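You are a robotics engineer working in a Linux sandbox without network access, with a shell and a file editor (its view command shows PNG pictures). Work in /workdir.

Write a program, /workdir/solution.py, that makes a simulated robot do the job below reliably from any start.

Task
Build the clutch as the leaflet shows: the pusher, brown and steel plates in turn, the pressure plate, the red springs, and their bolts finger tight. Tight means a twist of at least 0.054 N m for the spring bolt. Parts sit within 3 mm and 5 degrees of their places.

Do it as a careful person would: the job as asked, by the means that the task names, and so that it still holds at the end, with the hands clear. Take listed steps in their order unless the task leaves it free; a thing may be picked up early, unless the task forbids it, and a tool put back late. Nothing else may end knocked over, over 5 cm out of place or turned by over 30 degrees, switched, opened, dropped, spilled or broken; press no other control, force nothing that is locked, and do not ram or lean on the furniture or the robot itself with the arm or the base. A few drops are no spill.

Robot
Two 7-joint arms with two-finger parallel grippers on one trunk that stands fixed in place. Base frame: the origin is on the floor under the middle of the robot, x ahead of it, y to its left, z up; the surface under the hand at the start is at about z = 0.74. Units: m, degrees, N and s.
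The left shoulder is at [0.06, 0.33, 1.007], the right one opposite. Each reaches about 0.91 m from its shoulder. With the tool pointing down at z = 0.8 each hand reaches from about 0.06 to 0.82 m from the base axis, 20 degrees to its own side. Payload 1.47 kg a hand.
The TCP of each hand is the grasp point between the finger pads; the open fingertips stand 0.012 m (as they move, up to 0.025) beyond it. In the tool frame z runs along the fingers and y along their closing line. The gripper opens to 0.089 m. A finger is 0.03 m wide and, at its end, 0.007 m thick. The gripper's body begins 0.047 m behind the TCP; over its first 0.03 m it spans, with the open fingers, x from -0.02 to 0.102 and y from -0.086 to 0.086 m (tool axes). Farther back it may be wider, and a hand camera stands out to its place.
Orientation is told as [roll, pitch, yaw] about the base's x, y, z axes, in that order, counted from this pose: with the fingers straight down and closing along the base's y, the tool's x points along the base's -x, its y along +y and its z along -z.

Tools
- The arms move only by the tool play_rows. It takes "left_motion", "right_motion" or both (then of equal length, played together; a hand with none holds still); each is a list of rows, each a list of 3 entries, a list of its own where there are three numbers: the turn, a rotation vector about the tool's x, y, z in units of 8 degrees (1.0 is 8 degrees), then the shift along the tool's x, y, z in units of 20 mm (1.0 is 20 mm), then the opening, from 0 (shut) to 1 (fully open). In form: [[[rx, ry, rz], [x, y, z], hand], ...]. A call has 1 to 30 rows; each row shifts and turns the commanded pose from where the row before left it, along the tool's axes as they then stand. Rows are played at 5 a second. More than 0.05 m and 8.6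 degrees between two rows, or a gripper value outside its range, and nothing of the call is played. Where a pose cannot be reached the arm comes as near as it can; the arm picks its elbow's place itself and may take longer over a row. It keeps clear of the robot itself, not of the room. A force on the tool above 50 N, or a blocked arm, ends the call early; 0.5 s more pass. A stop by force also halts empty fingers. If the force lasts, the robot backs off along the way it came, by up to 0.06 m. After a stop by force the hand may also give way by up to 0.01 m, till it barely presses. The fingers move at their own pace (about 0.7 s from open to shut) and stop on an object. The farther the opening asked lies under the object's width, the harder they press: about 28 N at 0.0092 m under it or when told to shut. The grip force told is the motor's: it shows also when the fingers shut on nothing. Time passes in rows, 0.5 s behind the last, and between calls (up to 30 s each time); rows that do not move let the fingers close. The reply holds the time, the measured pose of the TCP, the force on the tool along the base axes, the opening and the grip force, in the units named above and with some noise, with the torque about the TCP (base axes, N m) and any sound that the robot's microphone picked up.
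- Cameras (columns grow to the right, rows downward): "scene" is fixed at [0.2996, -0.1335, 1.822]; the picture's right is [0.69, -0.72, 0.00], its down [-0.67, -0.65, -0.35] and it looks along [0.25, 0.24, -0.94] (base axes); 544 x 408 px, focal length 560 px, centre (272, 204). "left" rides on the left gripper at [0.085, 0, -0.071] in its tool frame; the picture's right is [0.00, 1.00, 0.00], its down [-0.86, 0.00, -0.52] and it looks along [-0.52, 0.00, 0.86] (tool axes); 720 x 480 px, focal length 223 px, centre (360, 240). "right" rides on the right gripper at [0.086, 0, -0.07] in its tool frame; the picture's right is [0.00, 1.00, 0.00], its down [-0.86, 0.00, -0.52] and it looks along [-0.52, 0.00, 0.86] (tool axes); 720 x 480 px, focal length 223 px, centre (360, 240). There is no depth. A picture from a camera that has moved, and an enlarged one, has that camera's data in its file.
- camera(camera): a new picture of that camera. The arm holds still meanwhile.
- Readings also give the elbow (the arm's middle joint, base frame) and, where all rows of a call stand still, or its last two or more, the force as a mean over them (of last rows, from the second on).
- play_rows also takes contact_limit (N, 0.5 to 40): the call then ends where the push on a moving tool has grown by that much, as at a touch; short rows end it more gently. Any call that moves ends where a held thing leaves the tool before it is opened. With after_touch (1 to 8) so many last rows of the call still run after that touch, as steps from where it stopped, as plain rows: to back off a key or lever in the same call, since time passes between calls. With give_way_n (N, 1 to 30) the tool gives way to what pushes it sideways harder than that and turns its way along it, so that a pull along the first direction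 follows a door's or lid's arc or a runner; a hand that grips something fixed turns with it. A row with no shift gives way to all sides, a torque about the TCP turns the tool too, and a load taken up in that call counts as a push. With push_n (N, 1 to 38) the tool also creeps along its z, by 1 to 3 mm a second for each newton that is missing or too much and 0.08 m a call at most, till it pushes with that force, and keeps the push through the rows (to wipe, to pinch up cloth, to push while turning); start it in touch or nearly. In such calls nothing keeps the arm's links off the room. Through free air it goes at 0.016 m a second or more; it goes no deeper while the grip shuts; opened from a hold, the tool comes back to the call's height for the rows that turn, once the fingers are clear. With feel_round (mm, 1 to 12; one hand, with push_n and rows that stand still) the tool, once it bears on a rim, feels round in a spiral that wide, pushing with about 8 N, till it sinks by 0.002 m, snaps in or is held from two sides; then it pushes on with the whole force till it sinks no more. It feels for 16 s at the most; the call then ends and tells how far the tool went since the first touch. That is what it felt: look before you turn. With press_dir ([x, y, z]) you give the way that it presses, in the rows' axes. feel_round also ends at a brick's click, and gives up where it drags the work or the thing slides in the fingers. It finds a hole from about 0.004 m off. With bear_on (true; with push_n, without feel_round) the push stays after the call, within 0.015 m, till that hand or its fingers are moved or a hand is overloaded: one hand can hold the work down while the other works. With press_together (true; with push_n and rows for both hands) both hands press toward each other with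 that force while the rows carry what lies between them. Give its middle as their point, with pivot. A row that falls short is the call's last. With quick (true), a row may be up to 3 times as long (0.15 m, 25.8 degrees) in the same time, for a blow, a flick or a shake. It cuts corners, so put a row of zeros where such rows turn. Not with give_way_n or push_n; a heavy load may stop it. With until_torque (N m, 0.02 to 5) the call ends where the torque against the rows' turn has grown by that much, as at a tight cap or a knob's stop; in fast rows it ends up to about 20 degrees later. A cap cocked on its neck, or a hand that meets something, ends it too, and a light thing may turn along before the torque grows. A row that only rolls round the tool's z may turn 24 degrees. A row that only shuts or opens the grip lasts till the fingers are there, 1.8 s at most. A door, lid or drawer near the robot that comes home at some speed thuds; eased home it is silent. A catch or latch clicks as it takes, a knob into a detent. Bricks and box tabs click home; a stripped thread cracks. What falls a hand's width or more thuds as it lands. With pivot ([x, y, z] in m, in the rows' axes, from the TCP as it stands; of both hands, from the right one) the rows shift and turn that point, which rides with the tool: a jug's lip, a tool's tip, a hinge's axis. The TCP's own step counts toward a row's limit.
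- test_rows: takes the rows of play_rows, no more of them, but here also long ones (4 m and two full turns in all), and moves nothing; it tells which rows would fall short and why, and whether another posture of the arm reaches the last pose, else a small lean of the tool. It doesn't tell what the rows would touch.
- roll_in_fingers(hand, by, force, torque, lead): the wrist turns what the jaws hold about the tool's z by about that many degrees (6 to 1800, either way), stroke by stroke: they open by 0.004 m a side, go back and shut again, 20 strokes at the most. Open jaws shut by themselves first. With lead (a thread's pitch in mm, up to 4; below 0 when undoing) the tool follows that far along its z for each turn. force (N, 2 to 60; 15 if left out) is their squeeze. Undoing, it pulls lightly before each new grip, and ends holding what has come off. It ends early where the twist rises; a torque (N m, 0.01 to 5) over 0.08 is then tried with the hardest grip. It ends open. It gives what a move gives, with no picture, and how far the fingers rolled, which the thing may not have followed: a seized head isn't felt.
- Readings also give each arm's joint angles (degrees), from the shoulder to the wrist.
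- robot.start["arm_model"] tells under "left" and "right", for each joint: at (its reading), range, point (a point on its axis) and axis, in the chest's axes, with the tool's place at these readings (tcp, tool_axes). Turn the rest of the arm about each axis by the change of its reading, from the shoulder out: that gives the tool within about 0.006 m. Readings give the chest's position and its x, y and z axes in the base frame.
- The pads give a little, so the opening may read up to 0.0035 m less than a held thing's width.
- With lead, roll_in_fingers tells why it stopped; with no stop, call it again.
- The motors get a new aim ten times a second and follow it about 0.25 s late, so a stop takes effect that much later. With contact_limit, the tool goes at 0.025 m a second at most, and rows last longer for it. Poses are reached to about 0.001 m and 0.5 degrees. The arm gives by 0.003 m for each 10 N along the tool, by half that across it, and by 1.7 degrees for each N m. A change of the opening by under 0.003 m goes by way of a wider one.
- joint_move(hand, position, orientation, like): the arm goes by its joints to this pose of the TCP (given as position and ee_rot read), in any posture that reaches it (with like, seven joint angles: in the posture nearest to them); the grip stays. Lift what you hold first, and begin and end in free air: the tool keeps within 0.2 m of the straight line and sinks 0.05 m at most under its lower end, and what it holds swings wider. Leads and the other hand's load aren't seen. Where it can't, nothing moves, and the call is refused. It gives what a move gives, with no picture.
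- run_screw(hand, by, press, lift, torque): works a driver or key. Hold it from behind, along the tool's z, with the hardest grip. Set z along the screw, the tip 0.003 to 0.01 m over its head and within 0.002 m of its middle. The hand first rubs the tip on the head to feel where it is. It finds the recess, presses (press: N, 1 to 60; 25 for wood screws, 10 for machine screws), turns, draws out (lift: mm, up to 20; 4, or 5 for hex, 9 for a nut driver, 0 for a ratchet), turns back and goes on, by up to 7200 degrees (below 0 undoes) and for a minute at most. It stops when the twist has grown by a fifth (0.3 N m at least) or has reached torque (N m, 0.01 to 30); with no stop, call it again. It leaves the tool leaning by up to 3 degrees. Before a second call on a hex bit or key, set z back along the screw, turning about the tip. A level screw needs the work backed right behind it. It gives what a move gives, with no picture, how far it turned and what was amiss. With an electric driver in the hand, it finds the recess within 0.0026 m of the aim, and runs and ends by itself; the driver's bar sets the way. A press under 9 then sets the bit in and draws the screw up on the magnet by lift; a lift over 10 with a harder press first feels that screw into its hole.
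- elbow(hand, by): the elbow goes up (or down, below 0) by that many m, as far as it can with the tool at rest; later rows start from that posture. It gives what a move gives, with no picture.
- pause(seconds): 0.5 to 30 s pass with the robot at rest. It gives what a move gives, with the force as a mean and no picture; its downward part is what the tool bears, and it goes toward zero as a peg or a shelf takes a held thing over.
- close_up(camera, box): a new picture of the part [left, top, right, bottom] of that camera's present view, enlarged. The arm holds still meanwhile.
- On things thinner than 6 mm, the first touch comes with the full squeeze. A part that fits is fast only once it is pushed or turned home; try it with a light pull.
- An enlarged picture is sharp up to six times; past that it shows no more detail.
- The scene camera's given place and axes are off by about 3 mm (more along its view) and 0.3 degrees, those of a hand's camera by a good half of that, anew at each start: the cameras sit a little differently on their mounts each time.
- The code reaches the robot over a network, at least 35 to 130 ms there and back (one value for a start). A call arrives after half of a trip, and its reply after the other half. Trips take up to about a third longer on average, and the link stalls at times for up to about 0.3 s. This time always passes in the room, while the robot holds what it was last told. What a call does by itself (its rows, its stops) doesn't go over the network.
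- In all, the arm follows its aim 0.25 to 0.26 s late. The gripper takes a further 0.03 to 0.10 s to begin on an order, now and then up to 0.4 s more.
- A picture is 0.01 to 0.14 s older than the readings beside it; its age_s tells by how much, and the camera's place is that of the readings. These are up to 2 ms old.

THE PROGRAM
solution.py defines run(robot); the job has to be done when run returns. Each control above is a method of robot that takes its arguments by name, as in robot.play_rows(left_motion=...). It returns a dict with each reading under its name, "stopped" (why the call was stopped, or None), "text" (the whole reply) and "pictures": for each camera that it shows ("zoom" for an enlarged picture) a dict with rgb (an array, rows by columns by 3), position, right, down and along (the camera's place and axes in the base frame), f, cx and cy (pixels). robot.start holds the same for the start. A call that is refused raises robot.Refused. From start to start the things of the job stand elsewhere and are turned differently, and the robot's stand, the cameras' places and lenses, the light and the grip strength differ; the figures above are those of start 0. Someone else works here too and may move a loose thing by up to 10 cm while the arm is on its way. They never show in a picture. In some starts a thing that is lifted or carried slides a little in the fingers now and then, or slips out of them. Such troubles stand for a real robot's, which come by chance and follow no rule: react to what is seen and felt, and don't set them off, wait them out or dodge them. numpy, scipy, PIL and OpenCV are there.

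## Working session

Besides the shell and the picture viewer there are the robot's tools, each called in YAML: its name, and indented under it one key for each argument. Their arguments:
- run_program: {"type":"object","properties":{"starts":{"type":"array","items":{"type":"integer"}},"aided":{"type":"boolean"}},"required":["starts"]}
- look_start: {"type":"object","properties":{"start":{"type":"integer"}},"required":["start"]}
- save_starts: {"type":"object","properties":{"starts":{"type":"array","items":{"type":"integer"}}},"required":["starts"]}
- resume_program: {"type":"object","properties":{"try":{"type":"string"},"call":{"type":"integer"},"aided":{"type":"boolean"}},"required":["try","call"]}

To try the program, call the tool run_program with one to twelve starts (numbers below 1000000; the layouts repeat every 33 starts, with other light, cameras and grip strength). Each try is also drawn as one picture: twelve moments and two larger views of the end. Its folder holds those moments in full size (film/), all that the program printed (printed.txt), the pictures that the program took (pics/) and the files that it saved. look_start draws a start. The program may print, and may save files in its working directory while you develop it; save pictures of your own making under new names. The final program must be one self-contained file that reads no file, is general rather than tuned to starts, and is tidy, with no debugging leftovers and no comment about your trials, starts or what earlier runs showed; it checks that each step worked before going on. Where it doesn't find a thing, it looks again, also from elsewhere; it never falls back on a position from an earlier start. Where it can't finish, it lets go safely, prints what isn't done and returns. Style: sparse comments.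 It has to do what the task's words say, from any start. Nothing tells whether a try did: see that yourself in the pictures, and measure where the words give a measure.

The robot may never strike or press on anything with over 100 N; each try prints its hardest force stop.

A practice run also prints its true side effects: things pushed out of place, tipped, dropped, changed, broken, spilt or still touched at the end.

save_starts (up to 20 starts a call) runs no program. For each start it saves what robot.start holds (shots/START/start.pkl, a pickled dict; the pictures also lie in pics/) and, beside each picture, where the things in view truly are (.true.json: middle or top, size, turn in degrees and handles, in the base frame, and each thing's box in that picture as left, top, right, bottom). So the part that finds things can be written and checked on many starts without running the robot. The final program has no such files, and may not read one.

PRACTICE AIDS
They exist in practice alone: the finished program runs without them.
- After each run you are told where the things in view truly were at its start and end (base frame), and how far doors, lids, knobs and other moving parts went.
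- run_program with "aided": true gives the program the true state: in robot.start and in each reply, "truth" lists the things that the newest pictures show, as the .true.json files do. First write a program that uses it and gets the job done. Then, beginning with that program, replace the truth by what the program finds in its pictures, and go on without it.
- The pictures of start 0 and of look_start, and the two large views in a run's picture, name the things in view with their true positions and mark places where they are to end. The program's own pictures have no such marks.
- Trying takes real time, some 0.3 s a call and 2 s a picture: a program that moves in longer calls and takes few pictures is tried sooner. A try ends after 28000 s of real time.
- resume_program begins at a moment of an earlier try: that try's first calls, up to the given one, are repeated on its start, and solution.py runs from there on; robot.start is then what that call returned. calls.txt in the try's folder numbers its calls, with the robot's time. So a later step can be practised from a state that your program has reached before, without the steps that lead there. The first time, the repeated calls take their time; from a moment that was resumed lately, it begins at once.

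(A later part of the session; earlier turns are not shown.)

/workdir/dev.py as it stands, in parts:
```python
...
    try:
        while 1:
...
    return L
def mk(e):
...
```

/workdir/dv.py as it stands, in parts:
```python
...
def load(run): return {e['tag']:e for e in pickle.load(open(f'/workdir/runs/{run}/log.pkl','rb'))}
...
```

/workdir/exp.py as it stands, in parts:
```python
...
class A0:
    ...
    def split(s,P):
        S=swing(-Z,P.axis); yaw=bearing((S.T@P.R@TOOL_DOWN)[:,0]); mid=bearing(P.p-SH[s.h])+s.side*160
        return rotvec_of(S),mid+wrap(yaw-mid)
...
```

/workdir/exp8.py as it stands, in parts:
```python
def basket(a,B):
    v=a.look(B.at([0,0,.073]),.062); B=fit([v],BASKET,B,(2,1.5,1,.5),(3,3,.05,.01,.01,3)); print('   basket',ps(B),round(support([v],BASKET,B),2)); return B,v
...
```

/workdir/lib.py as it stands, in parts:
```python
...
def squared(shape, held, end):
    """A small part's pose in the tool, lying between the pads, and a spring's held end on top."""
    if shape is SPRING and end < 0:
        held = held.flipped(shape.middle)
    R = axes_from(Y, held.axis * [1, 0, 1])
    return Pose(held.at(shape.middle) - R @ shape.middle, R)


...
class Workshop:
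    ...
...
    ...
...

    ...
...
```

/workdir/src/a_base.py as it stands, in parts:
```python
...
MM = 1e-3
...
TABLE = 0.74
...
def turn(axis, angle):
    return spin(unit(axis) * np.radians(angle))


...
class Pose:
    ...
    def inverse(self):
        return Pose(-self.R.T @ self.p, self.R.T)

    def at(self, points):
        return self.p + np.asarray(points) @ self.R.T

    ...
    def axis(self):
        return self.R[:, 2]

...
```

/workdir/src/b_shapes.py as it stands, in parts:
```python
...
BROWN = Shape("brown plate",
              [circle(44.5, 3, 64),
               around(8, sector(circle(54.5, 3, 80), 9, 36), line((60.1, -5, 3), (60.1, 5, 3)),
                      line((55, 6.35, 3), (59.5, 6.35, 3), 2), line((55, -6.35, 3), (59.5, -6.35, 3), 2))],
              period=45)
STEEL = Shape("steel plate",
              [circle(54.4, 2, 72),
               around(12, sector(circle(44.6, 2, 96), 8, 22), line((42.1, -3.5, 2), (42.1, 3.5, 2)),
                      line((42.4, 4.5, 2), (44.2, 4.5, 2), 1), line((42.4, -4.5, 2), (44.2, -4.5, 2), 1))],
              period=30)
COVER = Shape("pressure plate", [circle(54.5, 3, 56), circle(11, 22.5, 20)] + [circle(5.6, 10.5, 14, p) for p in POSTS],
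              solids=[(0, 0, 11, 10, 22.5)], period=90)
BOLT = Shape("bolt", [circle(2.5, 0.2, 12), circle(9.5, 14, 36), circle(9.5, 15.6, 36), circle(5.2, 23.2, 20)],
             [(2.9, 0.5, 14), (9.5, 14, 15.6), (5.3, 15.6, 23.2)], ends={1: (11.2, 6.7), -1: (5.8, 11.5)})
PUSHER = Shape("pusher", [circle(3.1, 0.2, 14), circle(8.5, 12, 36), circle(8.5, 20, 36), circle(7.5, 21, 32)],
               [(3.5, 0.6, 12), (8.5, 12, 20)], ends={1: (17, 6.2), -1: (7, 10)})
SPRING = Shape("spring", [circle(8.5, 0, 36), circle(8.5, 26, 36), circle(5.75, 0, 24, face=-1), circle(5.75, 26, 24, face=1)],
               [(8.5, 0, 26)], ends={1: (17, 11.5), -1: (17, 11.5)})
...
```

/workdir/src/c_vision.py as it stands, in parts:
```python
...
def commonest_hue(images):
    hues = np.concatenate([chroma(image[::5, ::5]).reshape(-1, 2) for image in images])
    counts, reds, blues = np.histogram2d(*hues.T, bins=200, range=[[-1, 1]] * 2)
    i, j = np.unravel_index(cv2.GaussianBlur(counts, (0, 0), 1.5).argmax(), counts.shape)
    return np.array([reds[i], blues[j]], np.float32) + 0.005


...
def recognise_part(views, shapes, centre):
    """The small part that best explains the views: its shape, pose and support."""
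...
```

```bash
        spots = [(0.45, 0.36), (0.7, 0.36), (0.7, 0.08)] if arm.side > 0 else [(0.7, -0.2), (0.45, -0.2), (0.45, 0.08)]
        shift = 0.03 * heading(100 * self.surveys) * (self.surveys > 0)
        R, views = pointing_down(180) @ turn(Y, 10), []
        width, height = arm.lens["rgb"].shape[1::-1]
        for x, y in spots:
            arm.move(Pose(np.array([x, y, TABLE + 0.45]) + shift - R @ arm.camera.p, R))
            views.append(arm.picture((width / 4, 0, 3 * width / 4, height / 2)))
        arm.park()
        arm.table_hue = commonest_hue([view.image for view in views])
        for view in views:
            view.table_hue = arm.table_hue
        return views

    def survey(self):
        for arm in self.arms:
            arm.park()
        views = [view for arm in self.arms for view in self.overview(arm)]
        self.surveys += 1
        self.table = Survey(views, COVERED_BASKET if self.covered else BASKET)
        found = self.table.basket
        if found is None:
            raise Trouble("the basket is not in sight")
        self.basket = found.rolled(90 * round((self.basket.yaw - found.yaw) / 90)) if self.basket else found
        self.table.loose = [part for part in self.table.loose
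                            if part.shapes[0].period or abs(part.place[1] - found.p[1]) < 0.41]

    def calibrate(self, arm):
        """Finds how the camera sits on the hand from views of the basket all round."""
        arm.other.park()
        centre, views = self.basket.at(73 * MM * Z), []
        for yaw, point, lean in ((160, (86, 0, 200), 0), (160, (50, 60, 110), 0), (160, (50, -60, 110), 0),
                                 (160, (0, 0, 110), 30), (250, (40, 0, 110), 0), (70, (40, 0, 110), 0), (70, (110, 0, 120), 0)):
            R = pointing_down(arm.outward(centre) + arm.side * yaw) @ turn(Y, lean)
            arm.move(Pose(centre - R @ point * MM, R))
            views.append(arm.look(centre, 0.05))
        basket, camera = fit(views, BASKET, self.basket, (4, 3, 2, 1.2, 0.7, 0.5), (5, 5, 0.1, 0.01, 0.01, 5), arm.camera)
        if support(views, BASKET, basket) < 0.5:
            raise Trouble("the basket is not where it was")
        self.basket, arm.camera = basket, camera

    def fit_basket(self, views, reaches):
        shape = Shape("posts", post_edges(self.bolted), solids=POST_SOLIDS) if self.covered else BASKET
        basket = fit(views, shape, self.basket, reaches, (3, 3, 0.01, 0.01, 0.01, 3))
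        return basket, support(views, shape, basket)

    def view_basket(self, arm, R=None):
        """Looks down into the basket and renews its pose."""
        arm.other.park()
        centre = self.basket.at(73 * MM * Z)
        R = arm.facing(centre) if R is None else R
        arm.travel(Pose(centre + 0.2 * Z - R @ arm.camera.p, R))
        view = arm.look(centre, 0.068)
        basket, agreement = self.fit_basket([view], (1.5, 1, 0.5))
        if agreement < 0.5:
            shape = COVERED_BASKET if self.covered else BASKET
            turns = [self.basket.rolled(yaw).R for yaw in range(-20, 21, 2)]
            self.basket = search([view], shape, turns, self.basket.at(shape.middle), (15, 15, 0))[0]
            basket, agreement = self.fit_basket([view], (2, 1.5, 1, 0.5))
        if agreement < 0.4:
            raise Trouble("the basket is not where it was")
        self.basket = basket
        return view

    def relief(self, focus, without=None):
        table = self.table
        things = [(self.basket, BASE_BLOCKS, BASKET_PEGS)] + [(pose, LEAFLET_BLOCKS, []) for pose in table.leaflets]
        things += [(pose, TRAY_BLOCKS, []) for pose in table.trays] + [(pose, RACK_BLOCKS, RACK_PEGS) for pose in table.racks]
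        for part in table.loose:
            if part is not without:
                plate = [(0, 0, 60, 3)] + [(0, 0, 12, 20)] * (part.shapes[0] is COVER)
                things.append((flat(*part.place), [], plate if part.shapes[0].period else [(0, 0, 13, 12)]))
        return Relief(focus, things)

    def examine(self, part):
        """Looks at a loose part from three sides; tells whether it is there."""
        arm, plate = self.nearest_arm(part.place), part.shapes[0].period
        relief, hand, options = self.relief(part.place, part), hand_points(arm.opening), []
        for sight in 0.375 * heading(np.arange(0, 360, 30)) + 0.927 * Z:
            hidden = relief.risk(part.place + sight * np.arange(0.008, 0.25, 0.004)[:, None]) > 1
            for R in (arm.facing(part.place, lean) for lean in (10, 20, 30)):
                tool = Pose(part.place + 0.25 * sight - R @ arm.camera.p, R)
                if (sight @ R)[0] < 0.6 and tool.p[0] > 0.25 and arm.effort(tool) < 2 and not relief.risk(tool.at(hand) - 0.01 * Z):
                    options.append((sight, tool, 0.3 if hidden else 1))
                    break
        if len(options) < 3:
            return False
        chosen = max(combinations(options, 3), key=lambda three: np.prod([weight for *_, weight in three])
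                     * np.linalg.norm(np.cross(three[1][0] - three[0][0], three[2][0] - three[0][0])))
        arm.other.park()
        views = []
        for _, tool, _ in chosen:
            arm.move(*([tool] if views else arm.way_to(tool)))
            views.append(arm.look(part.place, 0.075 if plate else 0.03))
        shape, pose, agreement = (recognise_plate(views, part.shapes[0], part.place) if plate
                                  else recognise_part(views, part.shapes, part.place))
        if agreement < 0.3:
            return False
        part.shapes, part.place, part.pose = [shape], pose.at(shape.middle), pose
        if plate:
            self.table.trays = [fit(views, TRAY, tray, (2, 1.2, 0.7), (2, 2, 0.01, 0.01, 0.01, 1)) for tray in self.table.trays]
        return True

    def plan_grasp(self, part, placing):
        """The best arm and grasp; `placing(arm, held, end)` is what it then takes to place the part."""
        shape, relief, hands, options = part.shapes[0], self.relief(part.place, part), {}, []
        for grasp in (plate_grasps if shape.period else part_grasps)(shape, part.pose):
            efforts = [(arm.effort(grasp.tool), arm) for arm in self.arms]
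            if min(effort for effort, _ in efforts) < np.inf:
                if grasp.width not in hands:
                    hands[grasp.width] = hand_points(grasp.width + 2 * FINGER_GAP, grasp.width)
                cost = grasp.cost + relief.risk(grasp.tool.at(hands[grasp.width]))
                options += [(cost + effort, arm, grasp) for effort, arm in efforts if cost + effort < np.inf]
        best, failed = [], []
        for cost, arm, grasp in sorted(options, key=lambda option: option[0]):
            if len(best) < 40 or cost < best[-1][0]:
                best.append((cost + placing(arm, grasp.tool.inverse() @ part.pose, grasp.end), arm, grasp))
                best = sorted(best, key=lambda option: option[0])[:40]
        for cost, arm, grasp in best:
            if cost < np.inf and all(other is not arm or np.linalg.norm(R - grasp.tool.R) > 0.3 for other, R in failed):
                arm.other.park()
                if arm.would_reach(grasp.tool):
                    return arm, grasp
                failed.append((arm, grasp.tool.R))
        return None

    def pick_up(self, part, arm, grasp):
        shape, tool = part.shapes[0], grasp.tool
        arm.opening = grasp.width + 2 * FINGER_GAP
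        arm.travel(tool.backed(0.028))
        view = arm.look(part.place, shape.radius + 0.01)
        seen = fit([view], shape, part.pose, (1, 0.6), (0.7, 0.7, 0.5, 1, 1, 1))
        if support([view], shape, seen) < 0.22:
            raise Trouble(f"the {shape.name} is no longer where it was")
        if arm.slide(tool, tool.axis, 6 * MM) > 1.5 * MM:
            arm.withdraw(-tool.axis, 0.02)
            raise Trouble(f"the fingers met something beside the {shape.name}")
        arm.settle(tool, 0.6 * MM, 3)
        arm.take(shape, part.pose, grasp.width, grasp.end)
        arm.load.origin = arm.pose
        self.table.loose.remove(part)
        if not shape.period:
            arm.load.pose = squared(shape, arm.load.pose, grasp.end)
            arm.load.pose.p[1], arm.load.end = 0, 1 if shape is SPRING else grasp.end
        arm.withdraw(part.pose.axis if part.pose.tilt < 15 else Z, 0.02)

    def fetch(self, shape, placing):
        """Picks up a part of that shape and returns the arm that holds it."""
        parts = [part for part in self.table.loose if shape in part.shapes]
        for part in sorted(parts, key=lambda part: len(part.shapes)):
            if self.examine(part) and shape in part.shapes:
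                plan = self.plan_grasp(part, placing)
                if plan:
                    self.pick_up(part, *plan)
                    return plan[0]
        raise Trouble(f"no {shape.name} could be found and reached")

    def measure_load(self, arm, views):
        """Finds how a part now lies in the fingers."""
        load, shape, tool = arm.load, arm.load.shape, arm.pose
        spread = (3, 3, 3, 3, 3, 4) if shape.period else (3, 0.7, 3, 0.2, 5, 0.01)
        guess = tool @ load.pose
        turns = [tool.R @ turn(Y, pitch) @ load.pose.R for pitch in range(-30, 31, 5)]
        poses = [fit(views, shape, pose, (2, 1.2, 0.7, 0.4), spread)
                 for pose in [guess] + search(views, shape, turns, guess.at(shape.middle), (8, 8, 8))]
        agreement, best = max((support(views, shape, pose) - 0.05 * k, k) for k, pose in enumerate(poses))
        if agreement < 0.25:
            raise Trouble(f"the {shape.name} cannot be made out in the fingers")
        load.pose = tool.inverse() @ poses[best]

    def plan_meeting(self, giver, reach):
        """Poses for both hands in which the other one, at `reach` from the free end, can take a part over."""
        taker, load, options = giver.other, giver.load, []
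        place = np.array([0.46, self.basket.p[1] - np.copysign(0.12, self.basket.p[1]), TABLE + 0.25])
        face = end_face(load.shape, load.pose, -load.end)
        for lean in (90, 70, 50):
            R = turn(X, -taker.side * lean) @ pointing_down(180)
            taking = Pose(place - R @ (TIP * Z), R)
            for roll in range(0, 360, 15):
                giving = taking @ (face.rolled(roll) @ reach).inverse()
                if giving.tilt > 85 and np.linalg.norm(giving.at(giver.camera.p) - taking.at(taker.camera.p)) > 0.12:
                    options.append((giver.effort(giving) + taker.effort(taking), giving, taking))
        for effort, giving, taking in sorted(options, key=lambda option: option[0])[:12]:
            if effort < np.inf and giver.would_reach(giving):
                return giving, taking
        raise Trouble("the hands cannot meet")

    def hand_over(self, giver):
        """Passes a small part to the other hand, which takes it squarely by its free end."""
        taker, shape, end = giver.other, giver.load.shape, -giver.load.end
        width, depth = shape.ends[end]
        taker.park()
        giving, taking = self.plan_meeting(giver, end_grasp(depth))
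        giver.travel(giving)
        taker.opening = width * MM + 2 * FINGER_GAP
        taker.move(taking.backed(0.12), taking.backed(0.035))
        middle = (giver.pose @ giver.load.pose).at(shape.middle)
        self.measure_load(giver, [arm.look(middle, 0.025) for arm in self.arms])

        part = giver.pose @ giver.load.pose
        face = end_face(shape, part, end)
        gap = min(face.local(giver.pose.at([(x, 0, TIP) for x in (-15 * MM, 15 * MM)]))[:, 2] / -MM)
        aim = face @ end_grasp(min(depth, gap - 2.5))
        taking = Pose(aim.p, swing(taking.axis, aim.axis) @ taking.R)
        taker.settle(taking.backed((depth + 4) * MM), 0.8 * MM)
        if taker.slide(taking, taking.axis) > 1.5 * MM:
            taker.withdraw(-taking.axis, 0.03)
            raise Trouble("the hands did not meet")
        taker.settle(taking)
        taker.take(shape, part, width * MM, 1 if shape is SPRING else end)
        taker.load.pose = squared(shape, taker.load.pose, end)
        giver.release(2 * FINGER_GAP)
        giver.withdraw(-giver.pose.axis, 0.02)
        giver.move(giver.pose.backed(0.08))
        giver.park()
        return taker

    def put_down(self, arm):
        """Puts what a hand holds back where it came from, or on a free spot of the table."""
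        tool = arm.load.origin
        if tool is None:
            centre = np.array([0.45, 0.1 * arm.side, TABLE])
            relief, column = self.relief(centre), circle(30, 3, 16)[:, 0] * MM
            spots = [centre + [x, y, 0] for x in np.arange(-0.1, 0.2, 0.02) for y in np.arange(-0.25, 0.26, 0.02)]
            tools = [Pose(spot + (TIP + 8 * MM) * Z, arm.facing(spot)) for spot in spots]
            hand = hand_points(0.03)
            tool = min(tools, key=lambda tool: arm.effort(tool) + relief.risk(tool.at(hand))
                       + relief.risk(column + [*tool.p[:2], TABLE]))
        arm.other.park()
        arm.travel(tool.shifted(0.03 * Z))
        arm.slide(tool, -Z, limit=3)
        arm.release(2 * FINGER_GAP)
        arm.withdraw(-tool.axis, 0.025)

    def clear_hands(self):
        """Leaves both hands empty and parked, as far as that goes."""
        for arm in sorted(self.arms, key=lambda arm: arm.load is not None):
            try:
                if arm.load:
                    self.put_down(arm)
                arm.opening = min(max(arm.opening, arm.width + 2 * FINGER_GAP), FULLY_OPEN)
                arm.park()
            except Trouble as trouble:
                print(f"While clearing the {arm.name} hand: {trouble}")


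class Clutch:
    """The steps of the leaflet."""

    def __init__(self, robot):
        self.shop = Workshop(robot)
        self.stack = FIRST_PLATE

    def seat(self, height, post=None):
        return self.shop.basket.at(np.array([*(POSTS[post] if post is not None else (0, 0)), height]) * MM)

    def plate_tool(self, arm, shape, held, height):
        """The tool pose, with its effort, that has a held plate in line with the basket and the fingers between the posts."""
        basket, options = self.shop.basket, []
        for yaw in np.arange(0, 360, 90) + basket.yaw + (45 if shape is COVER else 0):
            plate = bearing(pointing_down(yaw) @ held.R[:, 0])
            tool = flat(*self.seat(height), plate + wrap(basket.yaw - plate, shape.period)) @ held.inverse()
            options.append((arm.effort(tool), tool))
        return min(options, key=lambda option: option[0])

    def part_tool(self, arm, shape, held, place):
        """The tool pose, with its effort, that has a held small part upright at a place."""
        yaws = np.arange(0, 360, 90) + self.shop.basket.yaw + 12 if shape is PUSHER else range(0, 360, 15)
        return upright_turns(arm, shape, held, place, yaws)

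    def insert_plate(self, shape):
        shop = self.shop
        arm = shop.fetch(shape, lambda arm, held, _: self.plate_tool(arm, shape, held, POST_TOP)[0])
        fingertips = 90 if shape is COVER else WALL_TOP + 1
        for _ in range(3):
            hover = self.plate_tool(arm, shape, arm.load.pose, POST_TOP + 16)[1]
            shop.view_basket(arm, hover.R)
            arm.move(hover)
            shop.measure_load(arm, [arm.look((arm.pose @ arm.load.pose).p, 0.066)])
            hover = self.plate_tool(arm, shape, arm.load.pose, POST_TOP + 8)[1]
            lowest = hover.at([(x, 0, TIP) for x in (-15 * MM, 15 * MM)])[:, 2].min()
            low = hover.shifted(Z * (self.seat(fingertips)[2] - lowest))
            arm.settle(hover, 0.6 * MM)
            if arm.slide(low, -Z, 6 * MM) < 3 * MM:
                arm.settle(Pose(np.r_[low.p[:2], arm.pose.p[2]], low.R), tries=4)
                arm.release(4 * MM)
                arm.withdraw(Z, 0.035)
                return arm
            arm.withdraw(Z, hover.p[2] - arm.pose.p[2])
        raise Trouble(f"the {shape.name} does not go into the basket")

    def plate_is_seated(self, arm, shape):
        view = self.shop.view_basket(arm)
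        seat = Pose(self.seat(self.stack), self.shop.basket.R)
        plate = fit([view], shape, seat, (1.5, 1, 0.5), (1, 1, 3, 1, 1, 2))
        brown = view.share("brown", seat.at(circle(49.5, 3, 90)[:, 0] * MM))
        return (support([view], shape, plate) > 0.3 and abs(plate.p[2] - seat.p[2]) < 2.5 * MM and plate.tilt < 2.5
                and (brown > 0.3) == (shape is BROWN))

    def fetch_part(self, shape, place):
        """Gets a small part into a hand so that it can go upright to a place."""
        def effort(arm, held):
            return self.part_tool(arm, shape, held, place)[0]

        def placing(arm, held, end):
            held = squared(shape, held, end)
            if can_place(shape, held, end) and effort(arm, held) < np.inf:
                return effort(arm, held)
            square = squared(shape, (end_face(shape, flat(0, 0, 0), 1) @ end_grasp(shape.ends[1][1])).inverse(), 1)
            return 3 + effort(arm.other, square) if end < 0 or shape is SPRING else 6 + effort(arm, square)

        arm = self.shop.fetch(shape, placing)
        return arm

    def watch(self, watcher, place):
        """Brings the idle hand's camera to look at a place from the side."""
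        for yaw in (0, 25, -25, 50, -50):
            R = pointing_down(watcher.side * 90 + yaw) @ turn(Y, 50)
            sight = 0.87 * heading(watcher.side * 90 + yaw) + 0.5 * Z
            tool = Pose(place + 0.24 * sight - R @ watcher.camera.p, R)
            if watcher.effort(tool) < np.inf and watcher.would_reach(tool):
                watcher.travel(tool)
                return [watcher]
        return []

    def insert_part(self, shape, post, enough, aim):
        """Lowers a small part to the height `aim`, or at least to `enough`, and lets it go."""
        shop = self.shop
        arm = self.fetch_part(shape, self.seat(POST_TOP, post))
        for attempt in range(8):
            load = arm.load
            effort, hover = self.part_tool(arm, shape, load.pose, self.seat(POST_TOP + 14, post))
            if effort == np.inf or not can_place(shape, load.pose, load.end):
                arm = shop.hand_over(arm)
                continue
            shop.view_basket(arm, hover.R)
            arm.move(hover.shifted(Z * 0.015), hover)
            place = self.seat(POST_TOP + 14, post)
            views = [looker.look(place, 0.04) for looker in [arm] + self.watch(arm.other, place)]
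            shop.measure_load(arm, views)
            if not can_place(shape, load.pose, load.end):
                arm.other.park()
                continue
            if shop.covered:
                basket, agreement = shop.fit_basket(views, (0.6, 0.4))
                if agreement > 0.4:
                    shop.basket = basket
            R = swing((hover @ load.pose).axis, Z) @ hover.R
            hover, low = (Pose(self.seat(height, post) - R @ load.pose.p, R) for height in (POST_TOP + 4, aim))
            arm.settle(hover, 0.3 * MM)
            if arm.slide(low, -Z, 4 * MM) < (enough - aim) * MM:
                if shape is PUSHER:
                    arm.settle(Pose(np.r_[low.p[:2], arm.pose.p[2]], low.R), 0.5 * MM, 3)
                arm.release(2.5 * MM if shape is PUSHER else 6 * MM)
                arm.withdraw(Z, 0.035 if shape is PUSHER else 0.02)
                return arm
            arm.withdraw(Z, hover.p[2] - arm.pose.p[2] + 0.01)
        raise Trouble(f"the {shape.name} does not go into its place")

    def pusher_is_seated(self, arm):
        view = self.shop.view_basket(arm)
        seat = flat(*self.seat(PUSHER_SEAT))
        pusher = fit([view], PUSHER, seat, (1, 0.5), (0.5, 0.5, 2, 0.01, 0.01, 0.01))
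        return support([view], PUSHER, pusher) > 0.35 and np.linalg.norm(pusher.p - seat.p) < 4 * MM

    def spring_is_seated(self, arm, post):
        view = self.shop.view_basket(arm)
        return view.share("red", self.seat(SPRING_SEAT + 26, post) + circle(7.1, 0, 36)[:, 0] * MM) > 0.4

    def bolt_height(self, arm, post, R):
        """How far the bolt in a post stands over its seat, in mm; None if there is none."""
        arm.opening = 11.2 * MM + 2 * FINGER_GAP
        arm.travel(Pose(self.seat(POST_TOP + 30, post) + TIP * Z, R))
        view, found = arm.look(self.seat(POST_TOP + 6, post), 0.025), []
        for height in np.arange(0, 12, 2):
            bolt = fit([view], BOLT, flat(*self.seat(BOLT_SEAT + height, post)), (1.2, 0.7, 0.4), (0.15, 0.15, 2, 0.5, 0.5, 0.01))
            found.append((support([view], BOLT, bolt), (bolt.p[2] - self.seat(BOLT_SEAT)[2]) / MM))
        agreement, height = max(found)
        return height if agreement > 0.25 else None

    def tighten(self, post):
        """Runs a bolt in with the fingers; tells whether there was one."""
        shop = self.shop
        arm = shop.nearest_arm(self.seat(POST_TOP, post))
        arm.other.park()
        R, stops = arm.facing(self.seat(POST_TOP, post)), 0
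        for _ in range(9):
            height = self.bolt_height(arm, post, R)
            if height is None:
                return False
            if stops >= 2 and height < 1:
                return True
            tool = Pose(self.seat(BOLT_SEAT + height + 17, post) + TIP * Z, R)
            arm.settle(tool.shifted(10 * MM * Z), 0.8 * MM)
            arm.slide(tool, -Z)
            arm.settle(Pose(np.r_[tool.p[:2], arm.pose.p[2]], R))
            reply = arm.call("roll_in_fingers", hand=arm.name, by=1800, lead=1.0, torque=0.12, force=15)
            stops = stops + 1 if reply["stopped"] and "twist" in reply["stopped"] else 0
            arm.opening = arm.width
            arm.withdraw(Z, 0.012)
        raise Trouble("the bolt does not get tight")

    def prepare(self, _):
        for arm in self.shop.arms:
            self.shop.calibrate(arm)

    def pusher(self, again):
        if again and self.pusher_is_seated(self.shop.nearest_arm(self.seat(0))):
            return
        if not self.pusher_is_seated(self.insert_part(PUSHER, None, SHAFT_TOP + 4, SHAFT_TOP + 1)):
            raise Trouble("the pusher does not sit in the shaft")

    def plate(self, shape, again):
        if not (again and self.plate_is_seated(self.shop.nearest_arm(self.seat(0)), shape)):
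            if not self.plate_is_seated(self.insert_plate(shape), shape):
                raise Trouble(f"the {shape.name} does not lie flat in the basket")
        self.stack += 3 if shape is BROWN else 2
        self.shop.covered = shape is COVER

    def spring(self, post, again):
        if again and self.spring_is_seated(self.shop.nearest_arm(self.seat(0)), post):
            return
        if not self.spring_is_seated(self.insert_part(SPRING, post, POST_TOP - 5, POST_TOP - 11), post):
            raise Trouble("the spring does not stand on its post")

    def bolt(self, post, again):
        if not (again and self.tighten(post)):
            self.insert_part(BOLT, post, POST_TOP - 2.5, POST_TOP - 7)
            if not self.tighten(post):
                raise Trouble("the bolt does not stand in its post")
        self.shop.bolted.append(post)

    def steps(self):
        steps = [("looking over the table", self.prepare), ("the pusher", self.pusher)]
        steps += [(f"plate {k + 1} ({shape.name})", partial(self.plate, shape))
                  for k, shape in enumerate([BROWN, STEEL] * 3 + [BROWN, COVER])]
        steps += [(f"spring {post + 1}", partial(self.spring, post)) for post in range(4)]
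        return steps + [(f"bolt {k + 1}", partial(self.bolt, post)) for k, post in enumerate((0, 2, 1, 3))]

    def attempt(self, name, step):
        """Does a step, looking over the table afresh after each mishap."""
        for tried in range(5):
            try:
                if tried or self.shop.table is None:
                    self.shop.survey()
                step(tried > 0)
                return True
            except Trouble as trouble:
                print(f"Trouble with {name}: {trouble}")
                self.shop.clear_hands()
        return False


def run(robot):
    clutch = Clutch(robot)
    steps = clutch.steps()
    while steps and clutch.attempt(*steps[0]):
        steps.pop(0)
    clutch.shop.clear_hands()
    print("Not done: " + ", ".join(name for name, _ in steps) if steps else "The clutch is built.")
E
sed -i 's/^from dataclasses import dataclass/from dataclasses import dataclass\nfrom functools import partial\nfrom itertools import combinations/' src/a_base.py
cat > xt.py <<'E'


# ---- dev tracing
import pickle,time,os,sys,traceback
_T={'tag':'','n':0,'last':None}
_log=open('trace.txt','w',buffering=1)
def ps(P): return f"{(P.p*1e3).round(1)} y{P.yaw:.1f} t{P.tilt:.1f}"
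def _f(x):
    if isinstance(x,Pose): return ps(x)
    if isinstance(x,Shape): return x.name
    if isinstance(x,Arm): return x.name
    if isinstance(x,Loose): return f"{[s.name for s in x.shapes]}@{(x.place*1e3).round(0)}"
    if isinstance(x,Grasp): return f"G(end{x.end} {ps(x.tool)} c{x.cost:.1f})"
    if isinstance(x,(tuple,list)): return '('+', '.join(_f(y) for y in x)+')' if len(x)<8 else '[..]'
    if isinstance(x,View): return f"v{getattr(x,'n','')}"
    if isinstance(x,(float,np.floating)): return f"{x:.4g}"
    if isinstance(x,np.ndarray): return str(x.round(3)) if x.size<4 else 'M'
    if callable(x) or isinstance(x,(Workshop,Clutch)): return ''
    return str(x)
def tr(*a):
    print(f"{_T['last']['t'] if _T['last'] else 0:7.1f} c{_T['n']} cpu{time.process_time():.0f}",*a,file=_log)
def _wrap(cls,name,extra=None,tag=False):
    f=getattr(cls,name) if cls else globals()[name]
    def g(*a,**k):
        if tag: _T['tag']=name; tr('>',name,*[_f(x) for x in a])
        try: r=f(*a,**k)
        except Trouble as e: tr('!',name,e); raise
        tr(' ',name,*[_f(x) for x in a],'->',_f(r),extra(*a) if extra else ''); return r
    if cls: setattr(cls,name,g)
    else: globals()[name]=g
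_call=Arm.call
def _c(self,tool,**k):
    _T['last']=self.latest; _T['n']+=1; r=_call(self,tool,**k)
    if r.get('stopped') and tool!='close_up': tr('   stop',self.name,r['stopped'][:110],r.get(self.name+'_wrist_force'))
    odd=[x for x in r if not x.startswith(('left_','right_','chest','text','truth','pictures','stopped')) and x!='t']
    if odd and tool!='close_up': tr('   note',self.name,tool,{x[:70]:str(r[x])[:60] for x in odd})
    return r
Arm.call=_c
_pf=open('log.pkl','wb'); _pic=Arm.picture; _T['v']=0
def _p(self,box):
    v=_pic(self,box); p=dict(self.latest['pictures']['zoom']); p['rgb']=cv2.imencode('.png',p['rgb'])[1]; v.n=_T['v']; _T['v']+=1
    pickle.dump(dict(tag=_T['tag'],hand=self.name,pic=p,hands=[(T.p,T.R,o) for T,o in v.hands],camera=(self.camera.p,self.camera.R),hue=self.table_hue,t=self.latest['t']),_pf); _pf.flush(); return v
Arm.picture=_p
_sup=support
def support(views,shape,pose,*a):
    s=_sup(views,shape,pose,*a)
    if sys._getframe(1).f_code.co_name not in ('recognise_part','recognise_plate','bolt_height'): tr('     sup',sys._getframe(1).f_code.co_name,_f(views),shape.name,ps(pose),f"{s:.2f}")
    return s
_wrap(View,'share')
for n in ('recognise_part','recognise_plate'): _wrap(None,n)
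for n in ('examine','pick_up','hand_over','view_basket','put_down'): _wrap(Workshop,n,tag=True)
_wrap(Workshop,'survey',lambda s:ps(s.basket)+' T'+_f(s.table.trays)+' R'+_f(s.table.racks)+' '+' '.join(f"{l.shapes[0].name[:3]}{(l.place*1e3).round().astype(int).tolist()}" for l in s.table.loose),True)
_wrap(Workshop,'calibrate',lambda s,a:str((a.camera.p*1e3).round(1)),True)
for n in ('plan_grasp','plan_meeting'): _wrap(Workshop,n)
_wrap(Workshop,'measure_load',lambda s,a,v:ps(a.load.pose))
for n in ('insert_plate','insert_part','tighten','plate_is_seated','pusher_is_seated','spring_is_seated'): _wrap(Clutch,n,tag=True)
for n in ('bolt_height','watch'): _wrap(Clutch,n)
_wrap(Arm,'take',lambda a,*_:f"w{a.width*1e3:.1f}")
_wrap(Arm,'release',lambda a,*_:f"tool {ps(a.pose)} w{a.width*1e3:.1f}")
_wrap(Arm,'jump',lambda a,*_:str(a.latest[a.name+'_joint angles']))
_wr=Arm.would_reach
def _w(self,t):
    _T['n']+=1; r=_wr(self,t)
    if not r: tr('   would not reach',self.name,ps(t))
    return r
Arm.would_reach=_w
_at=Clutch.attempt
def _a(self,name,step):
    tr('=====',name)
    s=self.shop
    pickle.dump(dict(cams=[(a.camera.p,a.camera.R,a.table_hue,a.opening,a.lens) for a in s.arms],basket=s.basket and (s.basket.p,s.basket.R),covered=s.covered,bolted=s.bolted,stack=self.stack,latest={k:v for k,v in s.arms[0].latest.items() if k!='pictures'}),open(f"state_{name.split(' (')[0].replace(' ','_')}.pkl",'wb')) if 0 else None
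    return _at(self,name,step)
Clutch.attempt=_a
E
cat > dev.py <<'E'
from lib import *
from dv import sheet
import time,pickle
def loadlog(run,pick=None):
    f=open(f'/workdir/runs/{run}/log.pkl','rb'); L=[]
    try:
        while 1:
            e=pickle.load(f); L+=e if isinstance(e,list) else [e]
    except (EOFError,pickle.UnpicklingError): pass
    return L
def mk(e):
    p=dict(e['pic']); p['rgb']=cv2.imdecode(p['rgb'],1)
    hands=[(Pose(a,b),o) for a,b,o in e['hands']] if 'hands' in e else [(Pose(*e['pose']),e.get('opening',.089))]
    hue=e.get('hue'); return View(p,Pose(*e['camera']),hands,np.array([.23,-.35],np.float32) if hue is None else hue)
def draw(v,items=(),crop=None,scale=1):
    im=np.ascontiguousarray(v.image[...,::-1].astype(np.uint8))
    if scale!=1: im=cv2.resize(im,None,fx=scale,fy=scale,interpolation=cv2.INTER_CUBIC)
    for sh,P in items:
        for u in (v.project(v.outline(sh,P)[0])+.5)*scale-.5: cv2.circle(im,(int(u[0]*16),int(u[1]*16)),18,(0,255,0),-1,cv2.LINE_AA,4)
    if crop:
        u=(v.project(items[0][1].at(items[0][0].middle))*scale).astype(int).clip(0,np.array(im.shape[1::-1])); im=cv2.copyMakeBorder(im,*[crop]*4,cv2.BORDER_CONSTANT)[u[1]:u[1]+2*crop,u[0]:u[0]+2*crop]
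    return im
def ps(P): return f"{(P.p*1e3).round(1)} yaw {P.yaw:.1f} tilt {P.tilt:.1f}"
def survey_views(run):
    L=[e for e in loadlog(run) if e['tag']=='survey'][:6]; V=[mk(e) for e in L]
    for h in ('left','right'):
        hue=commonest_hue([v.image for v,e in zip(V,L) if e['hand']==h])
        for v,e in zip(V,L):
            if e['hand']==h: v.table_hue=hue
    return V
E
./build.sh xt.py; cat > s3.py <<'E'
from dev import *
import sys
def sh(l): return ' '.join(f"({P.p[0]*1e3:.0f},{P.p[1]*1e3:.0f},{P.yaw:.0f})" for P in l)
for s in sys.argv[1:]:
    V=survey_views(s); t=time.time(); S=Survey(V,BASKET); print(s,round(time.time()-t,1),'B',sh([S.basket]),'T',sh(S.trays),'R',sh(S.racks),len(S.loose))
    pickle.dump(S,open(f'v/S_{s}.pkl','wb'))
E
python3 s3.py 025_start{6,15,16,24,29,8,7,12} 010_start{0,14,21,31}
```

```text
025_start6 10.0 B (415,13,8) T (555,310,2) (591,-243,0) R (696,46,1) 36
025_start15 9.6 B (531,110,90) T (554,382,4) (597,-145,-0) R (683,111,0) 24
025_start16 9.2 B (488,11,93) T (576,298,2) (619,-257,177) R (683,8,-0) 37
025_start24 9.8 B (529,59,90) T (513,357,10) (594,-196,0) R (682,59,0) 22
025_start29 11.2 B (583,120,88) T (519,396,167) (621,-151,175) R (730,109,0) 23
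025_start8 11.0 B (527,8,90) T (562,298,2) (571,-259,4) R (681,8,-0) 30
025_start7 10.3 B (535,99,91) T (548,371,-0) (553,-148,-0) R (682,114,0) 24
025_start12 10.5 B (489,68,84) T (524,324,2) (568,-205,5) R (684,59,0) 23Traceback (most recent call last):
  File "/workdir/s3.py", line 5, in <module>
    V=survey_views(s); t=time.time(); S=Survey(V,BASKET); print(s,round(time.time()-t,1),'B',sh([S.basket]),'T',sh(S.trays),'R',sh(S.racks),len(S.loose))
  File "/workdir/dev.py", line 25, in survey_views
    L=[e for e in loadlog(run) if e['tag']=='survey'][:6]; V=[mk(e) for e in L]
                                                              ~~^^^
  File "/workdir/dev.py", line 14, in mk
    hue=e.get('hue'); return View(p,Pose(*e['camera']),hands,np.array([.23,-.35],np.float32) if hue is None else hue)
                                          ~^^^^^^^^^^
KeyError: 'camera'
```

```bash
cd /workdir && cat > p1.py <<'E'
from dev import *
import sys
class Fake:
    Refused=KeyError
    def __init__(s,n): s.start=pickle.load(open(f'shots/{n}/start.pkl','rb'))
def shop_for(n):
    C=Clutch(Fake(n)); W=C.shop; S=pickle.load(open(f'v/S_025_start{n}.pkl','rb'))
    by={s.name:s for s in (BROWN,STEEL,COVER,BOLT,PUSHER,SPRING)}
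    for l in S.loose: l.shapes=[by[s.name] for s in l.shapes]
    S.loose=[l for l in S.loose if abs(l.place[1]-S.basket.p[1])<.41]
    W.table=S; W.basket=S.basket
    for a in W.arms: a.would_reach=lambda t:True; a.park=lambda:None
    return C,W
if __name__=='__main__':
  for n in map(int,sys.argv[1:]):
    C,W=shop_for(n)
    for l in [l for l in W.table.loose if l.shapes[0].period is None][:9:2]:
        out=[]
        for name,sh,tilt,z in (('P0',PUSHER,0,10.6),('P180',PUSHER,180,10.6),('P66',PUSHER,66,6.3),('B0',BOLT,0,11.7),('B119',BOLT,119,9.5),('B62',BOLT,62,8),('B180',BOLT,180,11.9),('S0',SPRING,0,13),('S90',SPRING,90,8.5)):
            R=turn(Z,np.random.uniform(0,360))@turn(Y,tilt); zz=TABLE+z*MM+(0.008 if l.place[2]>.76 else 0)
            l.shapes=[sh]; l.pose=Pose(np.r_[l.place[:2],zz]-R@sh.middle,R)
            got=[]; W.fetch=lambda s,p:got.append(p); C.fetch_part(sh,C.seat(96,0)); t=time.time(); r=W.plan_grasp(l,got[0])
            if r is None: out.append(f'{name}:NONE'); continue
            a,g=r; h=squared(sh,g.tool.inverse()@l.pose,g.end)
            out.append(f"{name}:{a.name[0]}{g.end:+d},t{180-g.tool.tilt:.0f},f{np.degrees(np.arctan2(h.axis[0],-h.axis[2])):.0f},c{got[0](a,g.tool.inverse()@l.pose,g.end):.0f}")
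        print(n,(l.place*1e3).round().astype(int),*out,f'{time.time()-t:.1f}s')
E
python3 p1.py 6 15; ls runs | grep -E "^01[4-9]"; python3 - <<'E'
import sys; sys.path.insert(0,'/workdir')
from dev import *
import glob
r=sorted(glob.glob('/workdir/runs/015*'))[0].split('/')[-1]
L=loadlog(r); print(len(L),[(e['tag'],e['hand']) for e in L][10:22],L[-1].keys())
E
```

```text
6 [556  -8 755] P0:r+1,t0,f0,c0 P180:l-1,t0,f-180,c3 P66:l+1,t24,f90,c6 B0:r+1,t0,f0,c0 B119:l-1,t6,f125,c3 B62:r+1,t18,f-80,c6 B180:l-1,t0,f-180,c3 S0:r+1,t0,f0,c0 S90:l-1,t0,f90,c3 0.9s
6 [626  -4 755] P0:r+1,t0,f0,c0 P180:r-1,t0,f180,c3 P66:l+1,t4,f-70,c6 B0:r+1,t0,f0,c0 B119:r-1,t24,f-110,c3 B62:r+1,t30,f-90,c6 B180:r-1,t0,f-180,c3 S0:r+1,t0,f0,c0 S90:r-1,t0,f-90,c3 0.8s
6 [ 758 -216  755] P0:r+1,t0,f0,c6 P180:r-1,t20,f-160,c3 P66:NONE B0:r+1,t0,f0,c0 B119:r-1,t29,f-100,c3 B62:NONE B180:r-1,t20,f-160,c3 S0:r+1,t20,f20,c0 S90:NONE 0.4s
6 [ 424 -126  755] P0:r+1,t0,f0,c0 P180:l-1,t0,f180,c3 P66:r+1,t24,f90,c6 B0:r+1,t0,f0,c0 B119:l-1,t6,f125,c3 B62:l+1,t28,f90,c6 B180:l-1,t0,f180,c3 S0:r+1,t0,f0,c0 S90:l-1,t0,f-90,c3 0.5s
6 [670  34 767] P0:l+1,t0,f0,c6 P180:l-1,t20,f-160,c3 P66:NONE B0:r+1,t10,f10,c0 B119:NONE B62:NONE B180:l-1,t20,f-160,c3 S0:l+1,t20,f20,c0 S90:NONE 0.4s
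15 [758 124 755] P0:l+1,t10,f10,c6 P180:l-1,t30,f-150,c3 P66:NONE B0:l+1,t10,f10,c0 B119:l-1,t31,f-90,c3 B62:NONE B180:l-1,t20,f-160,c3 S0:l+1,t20,f20,c0 S90:NONE 0.4s
15 [764  44 755] P0:NONE P180:l-1,t40,f-140,c3 P66:NONE B0:NONE B119:l-1,t21,f125,c3 B62:NONE B180:l-1,t30,f-150,c3 S0:l+1,t20,f20,c0 S90:NONE 0.4s
15 [758 240 755] P0:l+1,t0,f0,c0 P180:l-1,t20,f-160,c3 P66:l+1,t12,f-70,c6 B0:l+1,t0,f0,c0 B119:l-1,t6,f125,c3 B62:l+1,t30,f90,c6 B180:l-1,t20,f-160,c3 S0:l+1,t20,f20,c0 S90:l+1,t0,f-90,c3 0.5s
15 [632  20 755] P0:l+1,t0,f0,c0 P180:l-1,t0,f180,c3 P66:NONE B0:l+1,t0,f0,c0 B119:r-1,t29,f-100,c3 B62:l+1,t30,f-90,c6 B180:r-1,t10,f-170,c3 S0:l+1,t0,f0,c0 S90:NONE 0.5s
15 [630  70 755] P0:l+1,t0,f0,c0 P180:l-1,t0,f-180,c3 P66:NONE B0:l+1,t0,f0,c0 B119:NONE B62:NONE B180:l-1,t0,f180,c3 S0:l+1,t0,f0,c0 S90:NONE 0.4s
014_start0
014_start14
014_start31
015_start0
015_start14
015_start21
015_start31
016_start0
017_start0
018_start0
019_start0
30 [('small', 'right'), ('small', 'right'), ('basket', 'left'), ('basket', 'left'), ('basket', 'left'), ('basket', 'left'), ('basket', 'left'), ('basket', 'left'), ('basket', 'left'), ('fingers', 'left'), ('fingers', 'left'), ('small', 'left')] dict_keys(['tag', 'hand', 'pic', 'pose', 'opening', 'camera', 'truth', 'thing'])
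```

```bash
cd /workdir && cat > p2.py <<'E'
from dev import *
import sys
for r in sys.argv[1:]:
    L=[e for e in loadlog(r) if e['tag']=='small']
    for i in range(0,len(L),3):
        t=L[i]['thing']; V=[mk(e) for e in L[i:i+3]]; hue=commonest_hue([v.image for v in V])
        t0=time.time(); c=np.array(t['centre'])+[.002,-.002,.003]
        sh,P,s=recognise_part(V,[SPRING] if t['name']=='clutch spring' else [BOLT,PUSHER],c)
        print(r,t['name'][-6:],t['tilt'],'->',sh.name,((P.at(sh.middle)-t['centre'])*1e3).round(1),round(P.tilt),round(s,2),f'{time.time()-t0:.1f}s')
E
python3 p2.py 015_start{0,14,21,31}
```

```text
015_start0 spring 0 -> spring [ 0.  -0.1  0.1] 180 0.85 1.7s
015_start0 pusher 0 -> pusher [-0.   0.5  0. ] 0 0.64 6.7s
015_start0 spring 0 -> spring [0.  0.3 0.5] 180 0.84 2.1s
015_start0 spring 0 -> spring [ 0.1 -0.2  0.5] 180 0.88 1.8s
015_start14 pusher 0 -> pusher [-0.2  0.4 -1.2] 0 0.75 5.4s
015_start14 spring 0 -> spring [ 0.4  0.3 -0.4] 180 0.83 2.0s
015_start14 spring 0 -> spring [-0.2  0.4 -0.5] 180 0.78 1.8s
015_start21 pusher 180 -> pusher [-0.4 -0.2  0.4] 180 0.68 5.7s
015_start21 spring 0 -> spring [ 0.1 -0.1  0.2] 180 0.84 1.8s
015_start21 spring 0 -> spring [ 0.1  0.5 -0.1] 180 0.88 1.7s
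015_start21 spring 0 -> spring [-0.1 -0.2  0.4] 180 0.86 2.0s
015_start21 spring 0 -> spring [ 0.5  0.  -0.1] 180 0.81 2.1s
015_start21 g bolt 0 -> bolt [ 0.   0.5 -0.3] 0 0.71 6.3s
015_start31 spring 0 -> spring [-0.3 -0.4 -0.1] 180 0.86 1.8s
015_start31 pusher 66 -> pusher [0.6 0.5 0.5] 66 0.74 6.0s
015_start31 spring 0 -> spring [-0.2  0.3  0.5] 180 0.82 1.7s
015_start31 spring 0 -> spring [-0.   0.1  0.5] 180 0.87 1.8s
```

run_program:
  starts: [100,121,114]

```text
start 100: the program ran to its end; ended at 692 s after 289 calls; force stops 0; side effects: none; picture: runs/026_start100/film.png
truly, at the start (base frame, m): clutch basket middle [0.517, 0.053, 0.788], turned -82.0 degrees; friction plate middle [0.498, 0.403, 0.761], turned -91.0 degrees; friction plate middle [0.495, 0.263, 0.761], turned -82.0 degrees; friction plate middle [0.638, 0.399, 0.761], turned -105.0 degrees; friction plate middle [0.635, 0.259, 0.761], turned -86.0 degrees; steel plate middle [0.526, -0.131, 0.761], turned -84.0 degrees; steel plate middle [0.524, -0.271, 0.761], turned -95.0 degrees; steel plate middle [0.666, -0.133, 0.761], turned -79.0 degrees; pressure plate middle [0.664, -0.273, 0.771], turned -81.0 degrees; clutch pusher middle [0.759, 0.012, 0.751], turned -16.0 degrees; clutch spring middle [0.751, 0.241, 0.753], turned 60.0 degrees; clutch spring middle [0.346, 0.033, 0.753], turned 77.0 degrees; clutch spring middle [0.672, 0.04, 0.761], turned 90.0 degrees; clutch spring middle [0.612, 0.019, 0.748], turned 99.0 degrees; spring bolt middle [0.693, 0.162, 0.752], turned -106.0 degrees; spring bolt middle [0.772, 0.325, 0.752], turned -54.0 degrees
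truly, at the end (base frame, m): clutch basket middle [0.517, 0.053, 0.788], turned -82.0 degrees; friction plate middle [0.498, 0.403, 0.761], turned -91.0 degrees; friction plate middle [0.495, 0.263, 0.761], turned -82.0 degrees; friction plate middle [0.638, 0.399, 0.761], turned -105.0 degrees; friction plate middle [0.635, 0.259, 0.761], turned -86.0 degrees; steel plate middle [0.526, -0.131, 0.761], turned -84.0 degrees; steel plate middle [0.524, -0.271, 0.761], turned -95.0 degrees; steel plate middle [0.666, -0.133, 0.761], turned -79.0 degrees; pressure plate middle [0.664, -0.273, 0.771], turned -81.0 degrees; clutch pusher middle [0.759, 0.012, 0.751], turned -16.0 degrees; clutch spring middle [0.751, 0.241, 0.753], turned 60.0 degrees; clutch spring middle [0.346, 0.033, 0.753], turned 77.0 degrees; clutch spring middle [0.672, 0.04, 0.761], turned 90.0 degrees; clutch spring middle [0.612, 0.019, 0.748], turned 99.0 degrees; spring bolt middle [0.693, 0.162, 0.752], turned -106.0 degrees; spring bolt middle [0.772, 0.325, 0.752], turned -54.0 degrees
Trouble with the pusher: no pusher could be found and reached
Trouble with the pusher: no pusher could be found and reached
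Trouble with the pusher: no pusher could be found and reached
Trouble with the pusher: no pusher could be found and reached
Trouble with the pusher: no pusher could be found and reached
Not done: the pusher, plate 1 (brown plate), plate 2 (steel plate), plate 3 (brown plate), plate 4 (steel plate), plate 5 (brown plate), plate 6 (steel plate), plate 7 (brown plate), plate 8 (pressure plate), spring 1, spring 2, spring 3, spring 4, bolt 1, bolt 2, bolt 3, bolt 4

start 121: the program ran to its end; ended at 846 s after 545 calls; force stops 0; side effects: none; picture: runs/026_start121/film.png
truly, at the start (base frame, m): clutch basket middle [0.483, 0.105, 0.788], turned -86.0 degrees; friction plate middle [0.41, 0.477, 0.761], turned -106.0 degrees; friction plate middle [0.373, 0.342, 0.761], turned -97.0 degrees; friction plate middle [0.545, 0.439, 0.761], turned -120.0 degrees; friction plate middle [0.508, 0.304, 0.761], turned -101.0 degrees; steel plate middle [0.514, -0.083, 0.761], turned -85.0 degrees; steel plate middle [0.51, -0.223, 0.761], turned -96.0 degrees; steel plate middle [0.654, -0.088, 0.761], turned -80.0 degrees; pressure plate middle [0.65, -0.228, 0.771], turned -82.0 degrees; clutch pusher middle [0.751, 0.079, 0.751], turned 44.0 degrees; clutch spring middle [0.648, 0.153, 0.761], turned 89.0 degrees; clutch spring middle [0.665, 0.209, 0.753], turned -172.0 degrees; clutch spring middle [0.768, -0.134, 0.753], turned 126.0 degrees; clutch spring middle [0.646, 0.03, 0.761], turned 89.0 degrees; spring bolt middle [0.756, 0.132, 0.752], turned -62.0 degrees; spring bolt middle [0.768, -0.178, 0.752], turned 117.0 degrees
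truly, at the end (base frame, m): clutch basket middle [0.483, 0.105, 0.788], turned -86.0 degrees; friction plate middle [0.483, 0.105, 0.794], turned -176.0 degrees; friction plate middle [0.484, 0.104, 0.799], turned -176.0 degrees; friction plate middle [0.482, 0.105, 0.785], turned 94.0 degrees; friction plate middle [0.484, 0.104, 0.79], turned -176.0 degrees; steel plate middle [0.483, 0.105, 0.792], turned 5.0 degrees; steel plate middle [0.484, 0.104, 0.788], turned -176.0 degrees; steel plate middle [0.483, 0.105, 0.797], turned -86.0 degrees; pressure plate middle [0.412, 0.048, 0.787], turned -93.0 degrees; clutch pusher middle [0.483, 0.105, 0.796], turned 86.0 degrees; clutch spring middle [0.648, 0.153, 0.761], turned 89.0 degrees; clutch spring middle [0.665, 0.209, 0.753], turned -172.0 degrees; clutch spring middle [0.768, -0.134, 0.753], turned 126.0 degrees; clutch spring middle [0.646, 0.03, 0.761], turned 89.0 degrees; spring bolt middle [0.756, 0.132, 0.752], turned -62.0 degrees; spring bolt middle [0.768, -0.178, 0.752], turned 117.0 degrees
Trouble with plate 8 (pressure plate): the pressure plate left the right hand
Trouble with plate 8 (pressure plate): no pressure plate could be found and reached
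Trouble with plate 8 (pressure plate): the basket is not where it was
Trouble with plate 8 (pressure plate): no pressure plate could be found and reached
Trouble with plate 8 (pressure plate): no pressure plate could be found and reached
Not done: plate 8 (pressure plate), spring 1, spring 2, spring 3, spring 4, bolt 1, bolt 2, bolt 3, bolt 4

start 114: the program ran to its end; ended at 1164 s after 703 calls; force stops 0; side effects: none; picture: runs/026_start114/film.png
truly, at the start (base frame, m): clutch basket middle [0.528, 0.11, 0.788], turned -90.0 degrees; friction plate middle [0.479, 0.447, 0.761], turned -86.0 degrees; friction plate middle [0.488, 0.307, 0.761], turned -77.0 degrees; friction plate middle [0.618, 0.456, 0.761], turned -100.0 degrees; friction plate middle [0.628, 0.316, 0.761], turned -81.0 degrees; steel plate middle [0.523, -0.075, 0.761], turned -83.0 degrees; steel plate middle [0.523, -0.215, 0.761], turned -94.0 degrees; steel plate middle [0.663, -0.075, 0.761], turned -78.0 degrees; pressure plate middle [0.663, -0.215, 0.771], turned -80.0 degrees; clutch pusher middle [0.68, 0.139, 0.758], turned 76.0 degrees; clutch spring middle [0.395, 0.176, 0.753], turned -100.0 degrees; clutch spring middle [0.68, 0.016, 0.753], turned -76.0 degrees; clutch spring middle [0.761, 0.043, 0.753], turned -174.0 degrees; clutch spring middle [0.758, 0.124, 0.753], turned -175.0 degrees; spring bolt middle [0.757, 0.238, 0.752], turned -159.0 degrees; spring bolt middle [0.697, 0.092, 0.764], turned 178.0 degrees
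truly, at the end (base frame, m): clutch basket middle [0.528, 0.11, 0.788], turned -90.0 degrees; friction plate middle [0.528, 0.111, 0.79], turned 45.0 degrees; friction plate middle [0.528, 0.11, 0.785], turned 0.0 degrees; friction plate middle [0.528, 0.11, 0.794], turned -180.0 degrees; friction plate middle [0.529, 0.11, 0.799], turned -135.0 degrees; steel plate middle [0.528, 0.11, 0.792], turned 0.0 degrees; steel plate middle [0.528, 0.11, 0.788], turned -179.0 degrees; steel plate middle [0.527, 0.111, 0.796], turned -91.0 degrees; pressure plate middle [0.528, 0.11, 0.812], turned -90.0 degrees; clutch pusher middle [0.528, 0.111, 0.796], turned -49.0 degrees; clutch spring middle [0.395, 0.176, 0.753], turned -100.0 degrees; clutch spring middle [0.68, 0.016, 0.753], turned -76.0 degrees; clutch spring middle [0.761, 0.043, 0.753], turned -174.0 degrees; clutch spring middle [0.758, 0.124, 0.753], turned -175.0 degrees; spring bolt middle [0.757, 0.238, 0.752], turned -159.0 degrees; spring bolt middle [0.69, 0.098, 0.755], turned -143.0 degrees
Trouble with the pusher: the pusher is no longer where it was
Trouble with plate 1 (brown plate): the brown plate left the left hand
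Trouble with plate 3 (brown plate): the brown plate left the left hand
Trouble with plate 3 (brown plate): the brown plate left the left hand
Trouble with plate 8 (pressure plate): the pressure plate left the right hand
Trouble with plate 8 (pressure plate): the basket is not where it was
Trouble with plate 8 (pressure plate): the basket is not in sight
Trouble with plate 8 (pressure plate): the basket is not in sight
Trouble with plate 8 (pressure plate): the basket is not where it was
Not done: plate 8 (pressure plate), spring 1, spring 2, spring 3, spring 4, bolt 1, bolt 2, bolt 3, bolt 4
```

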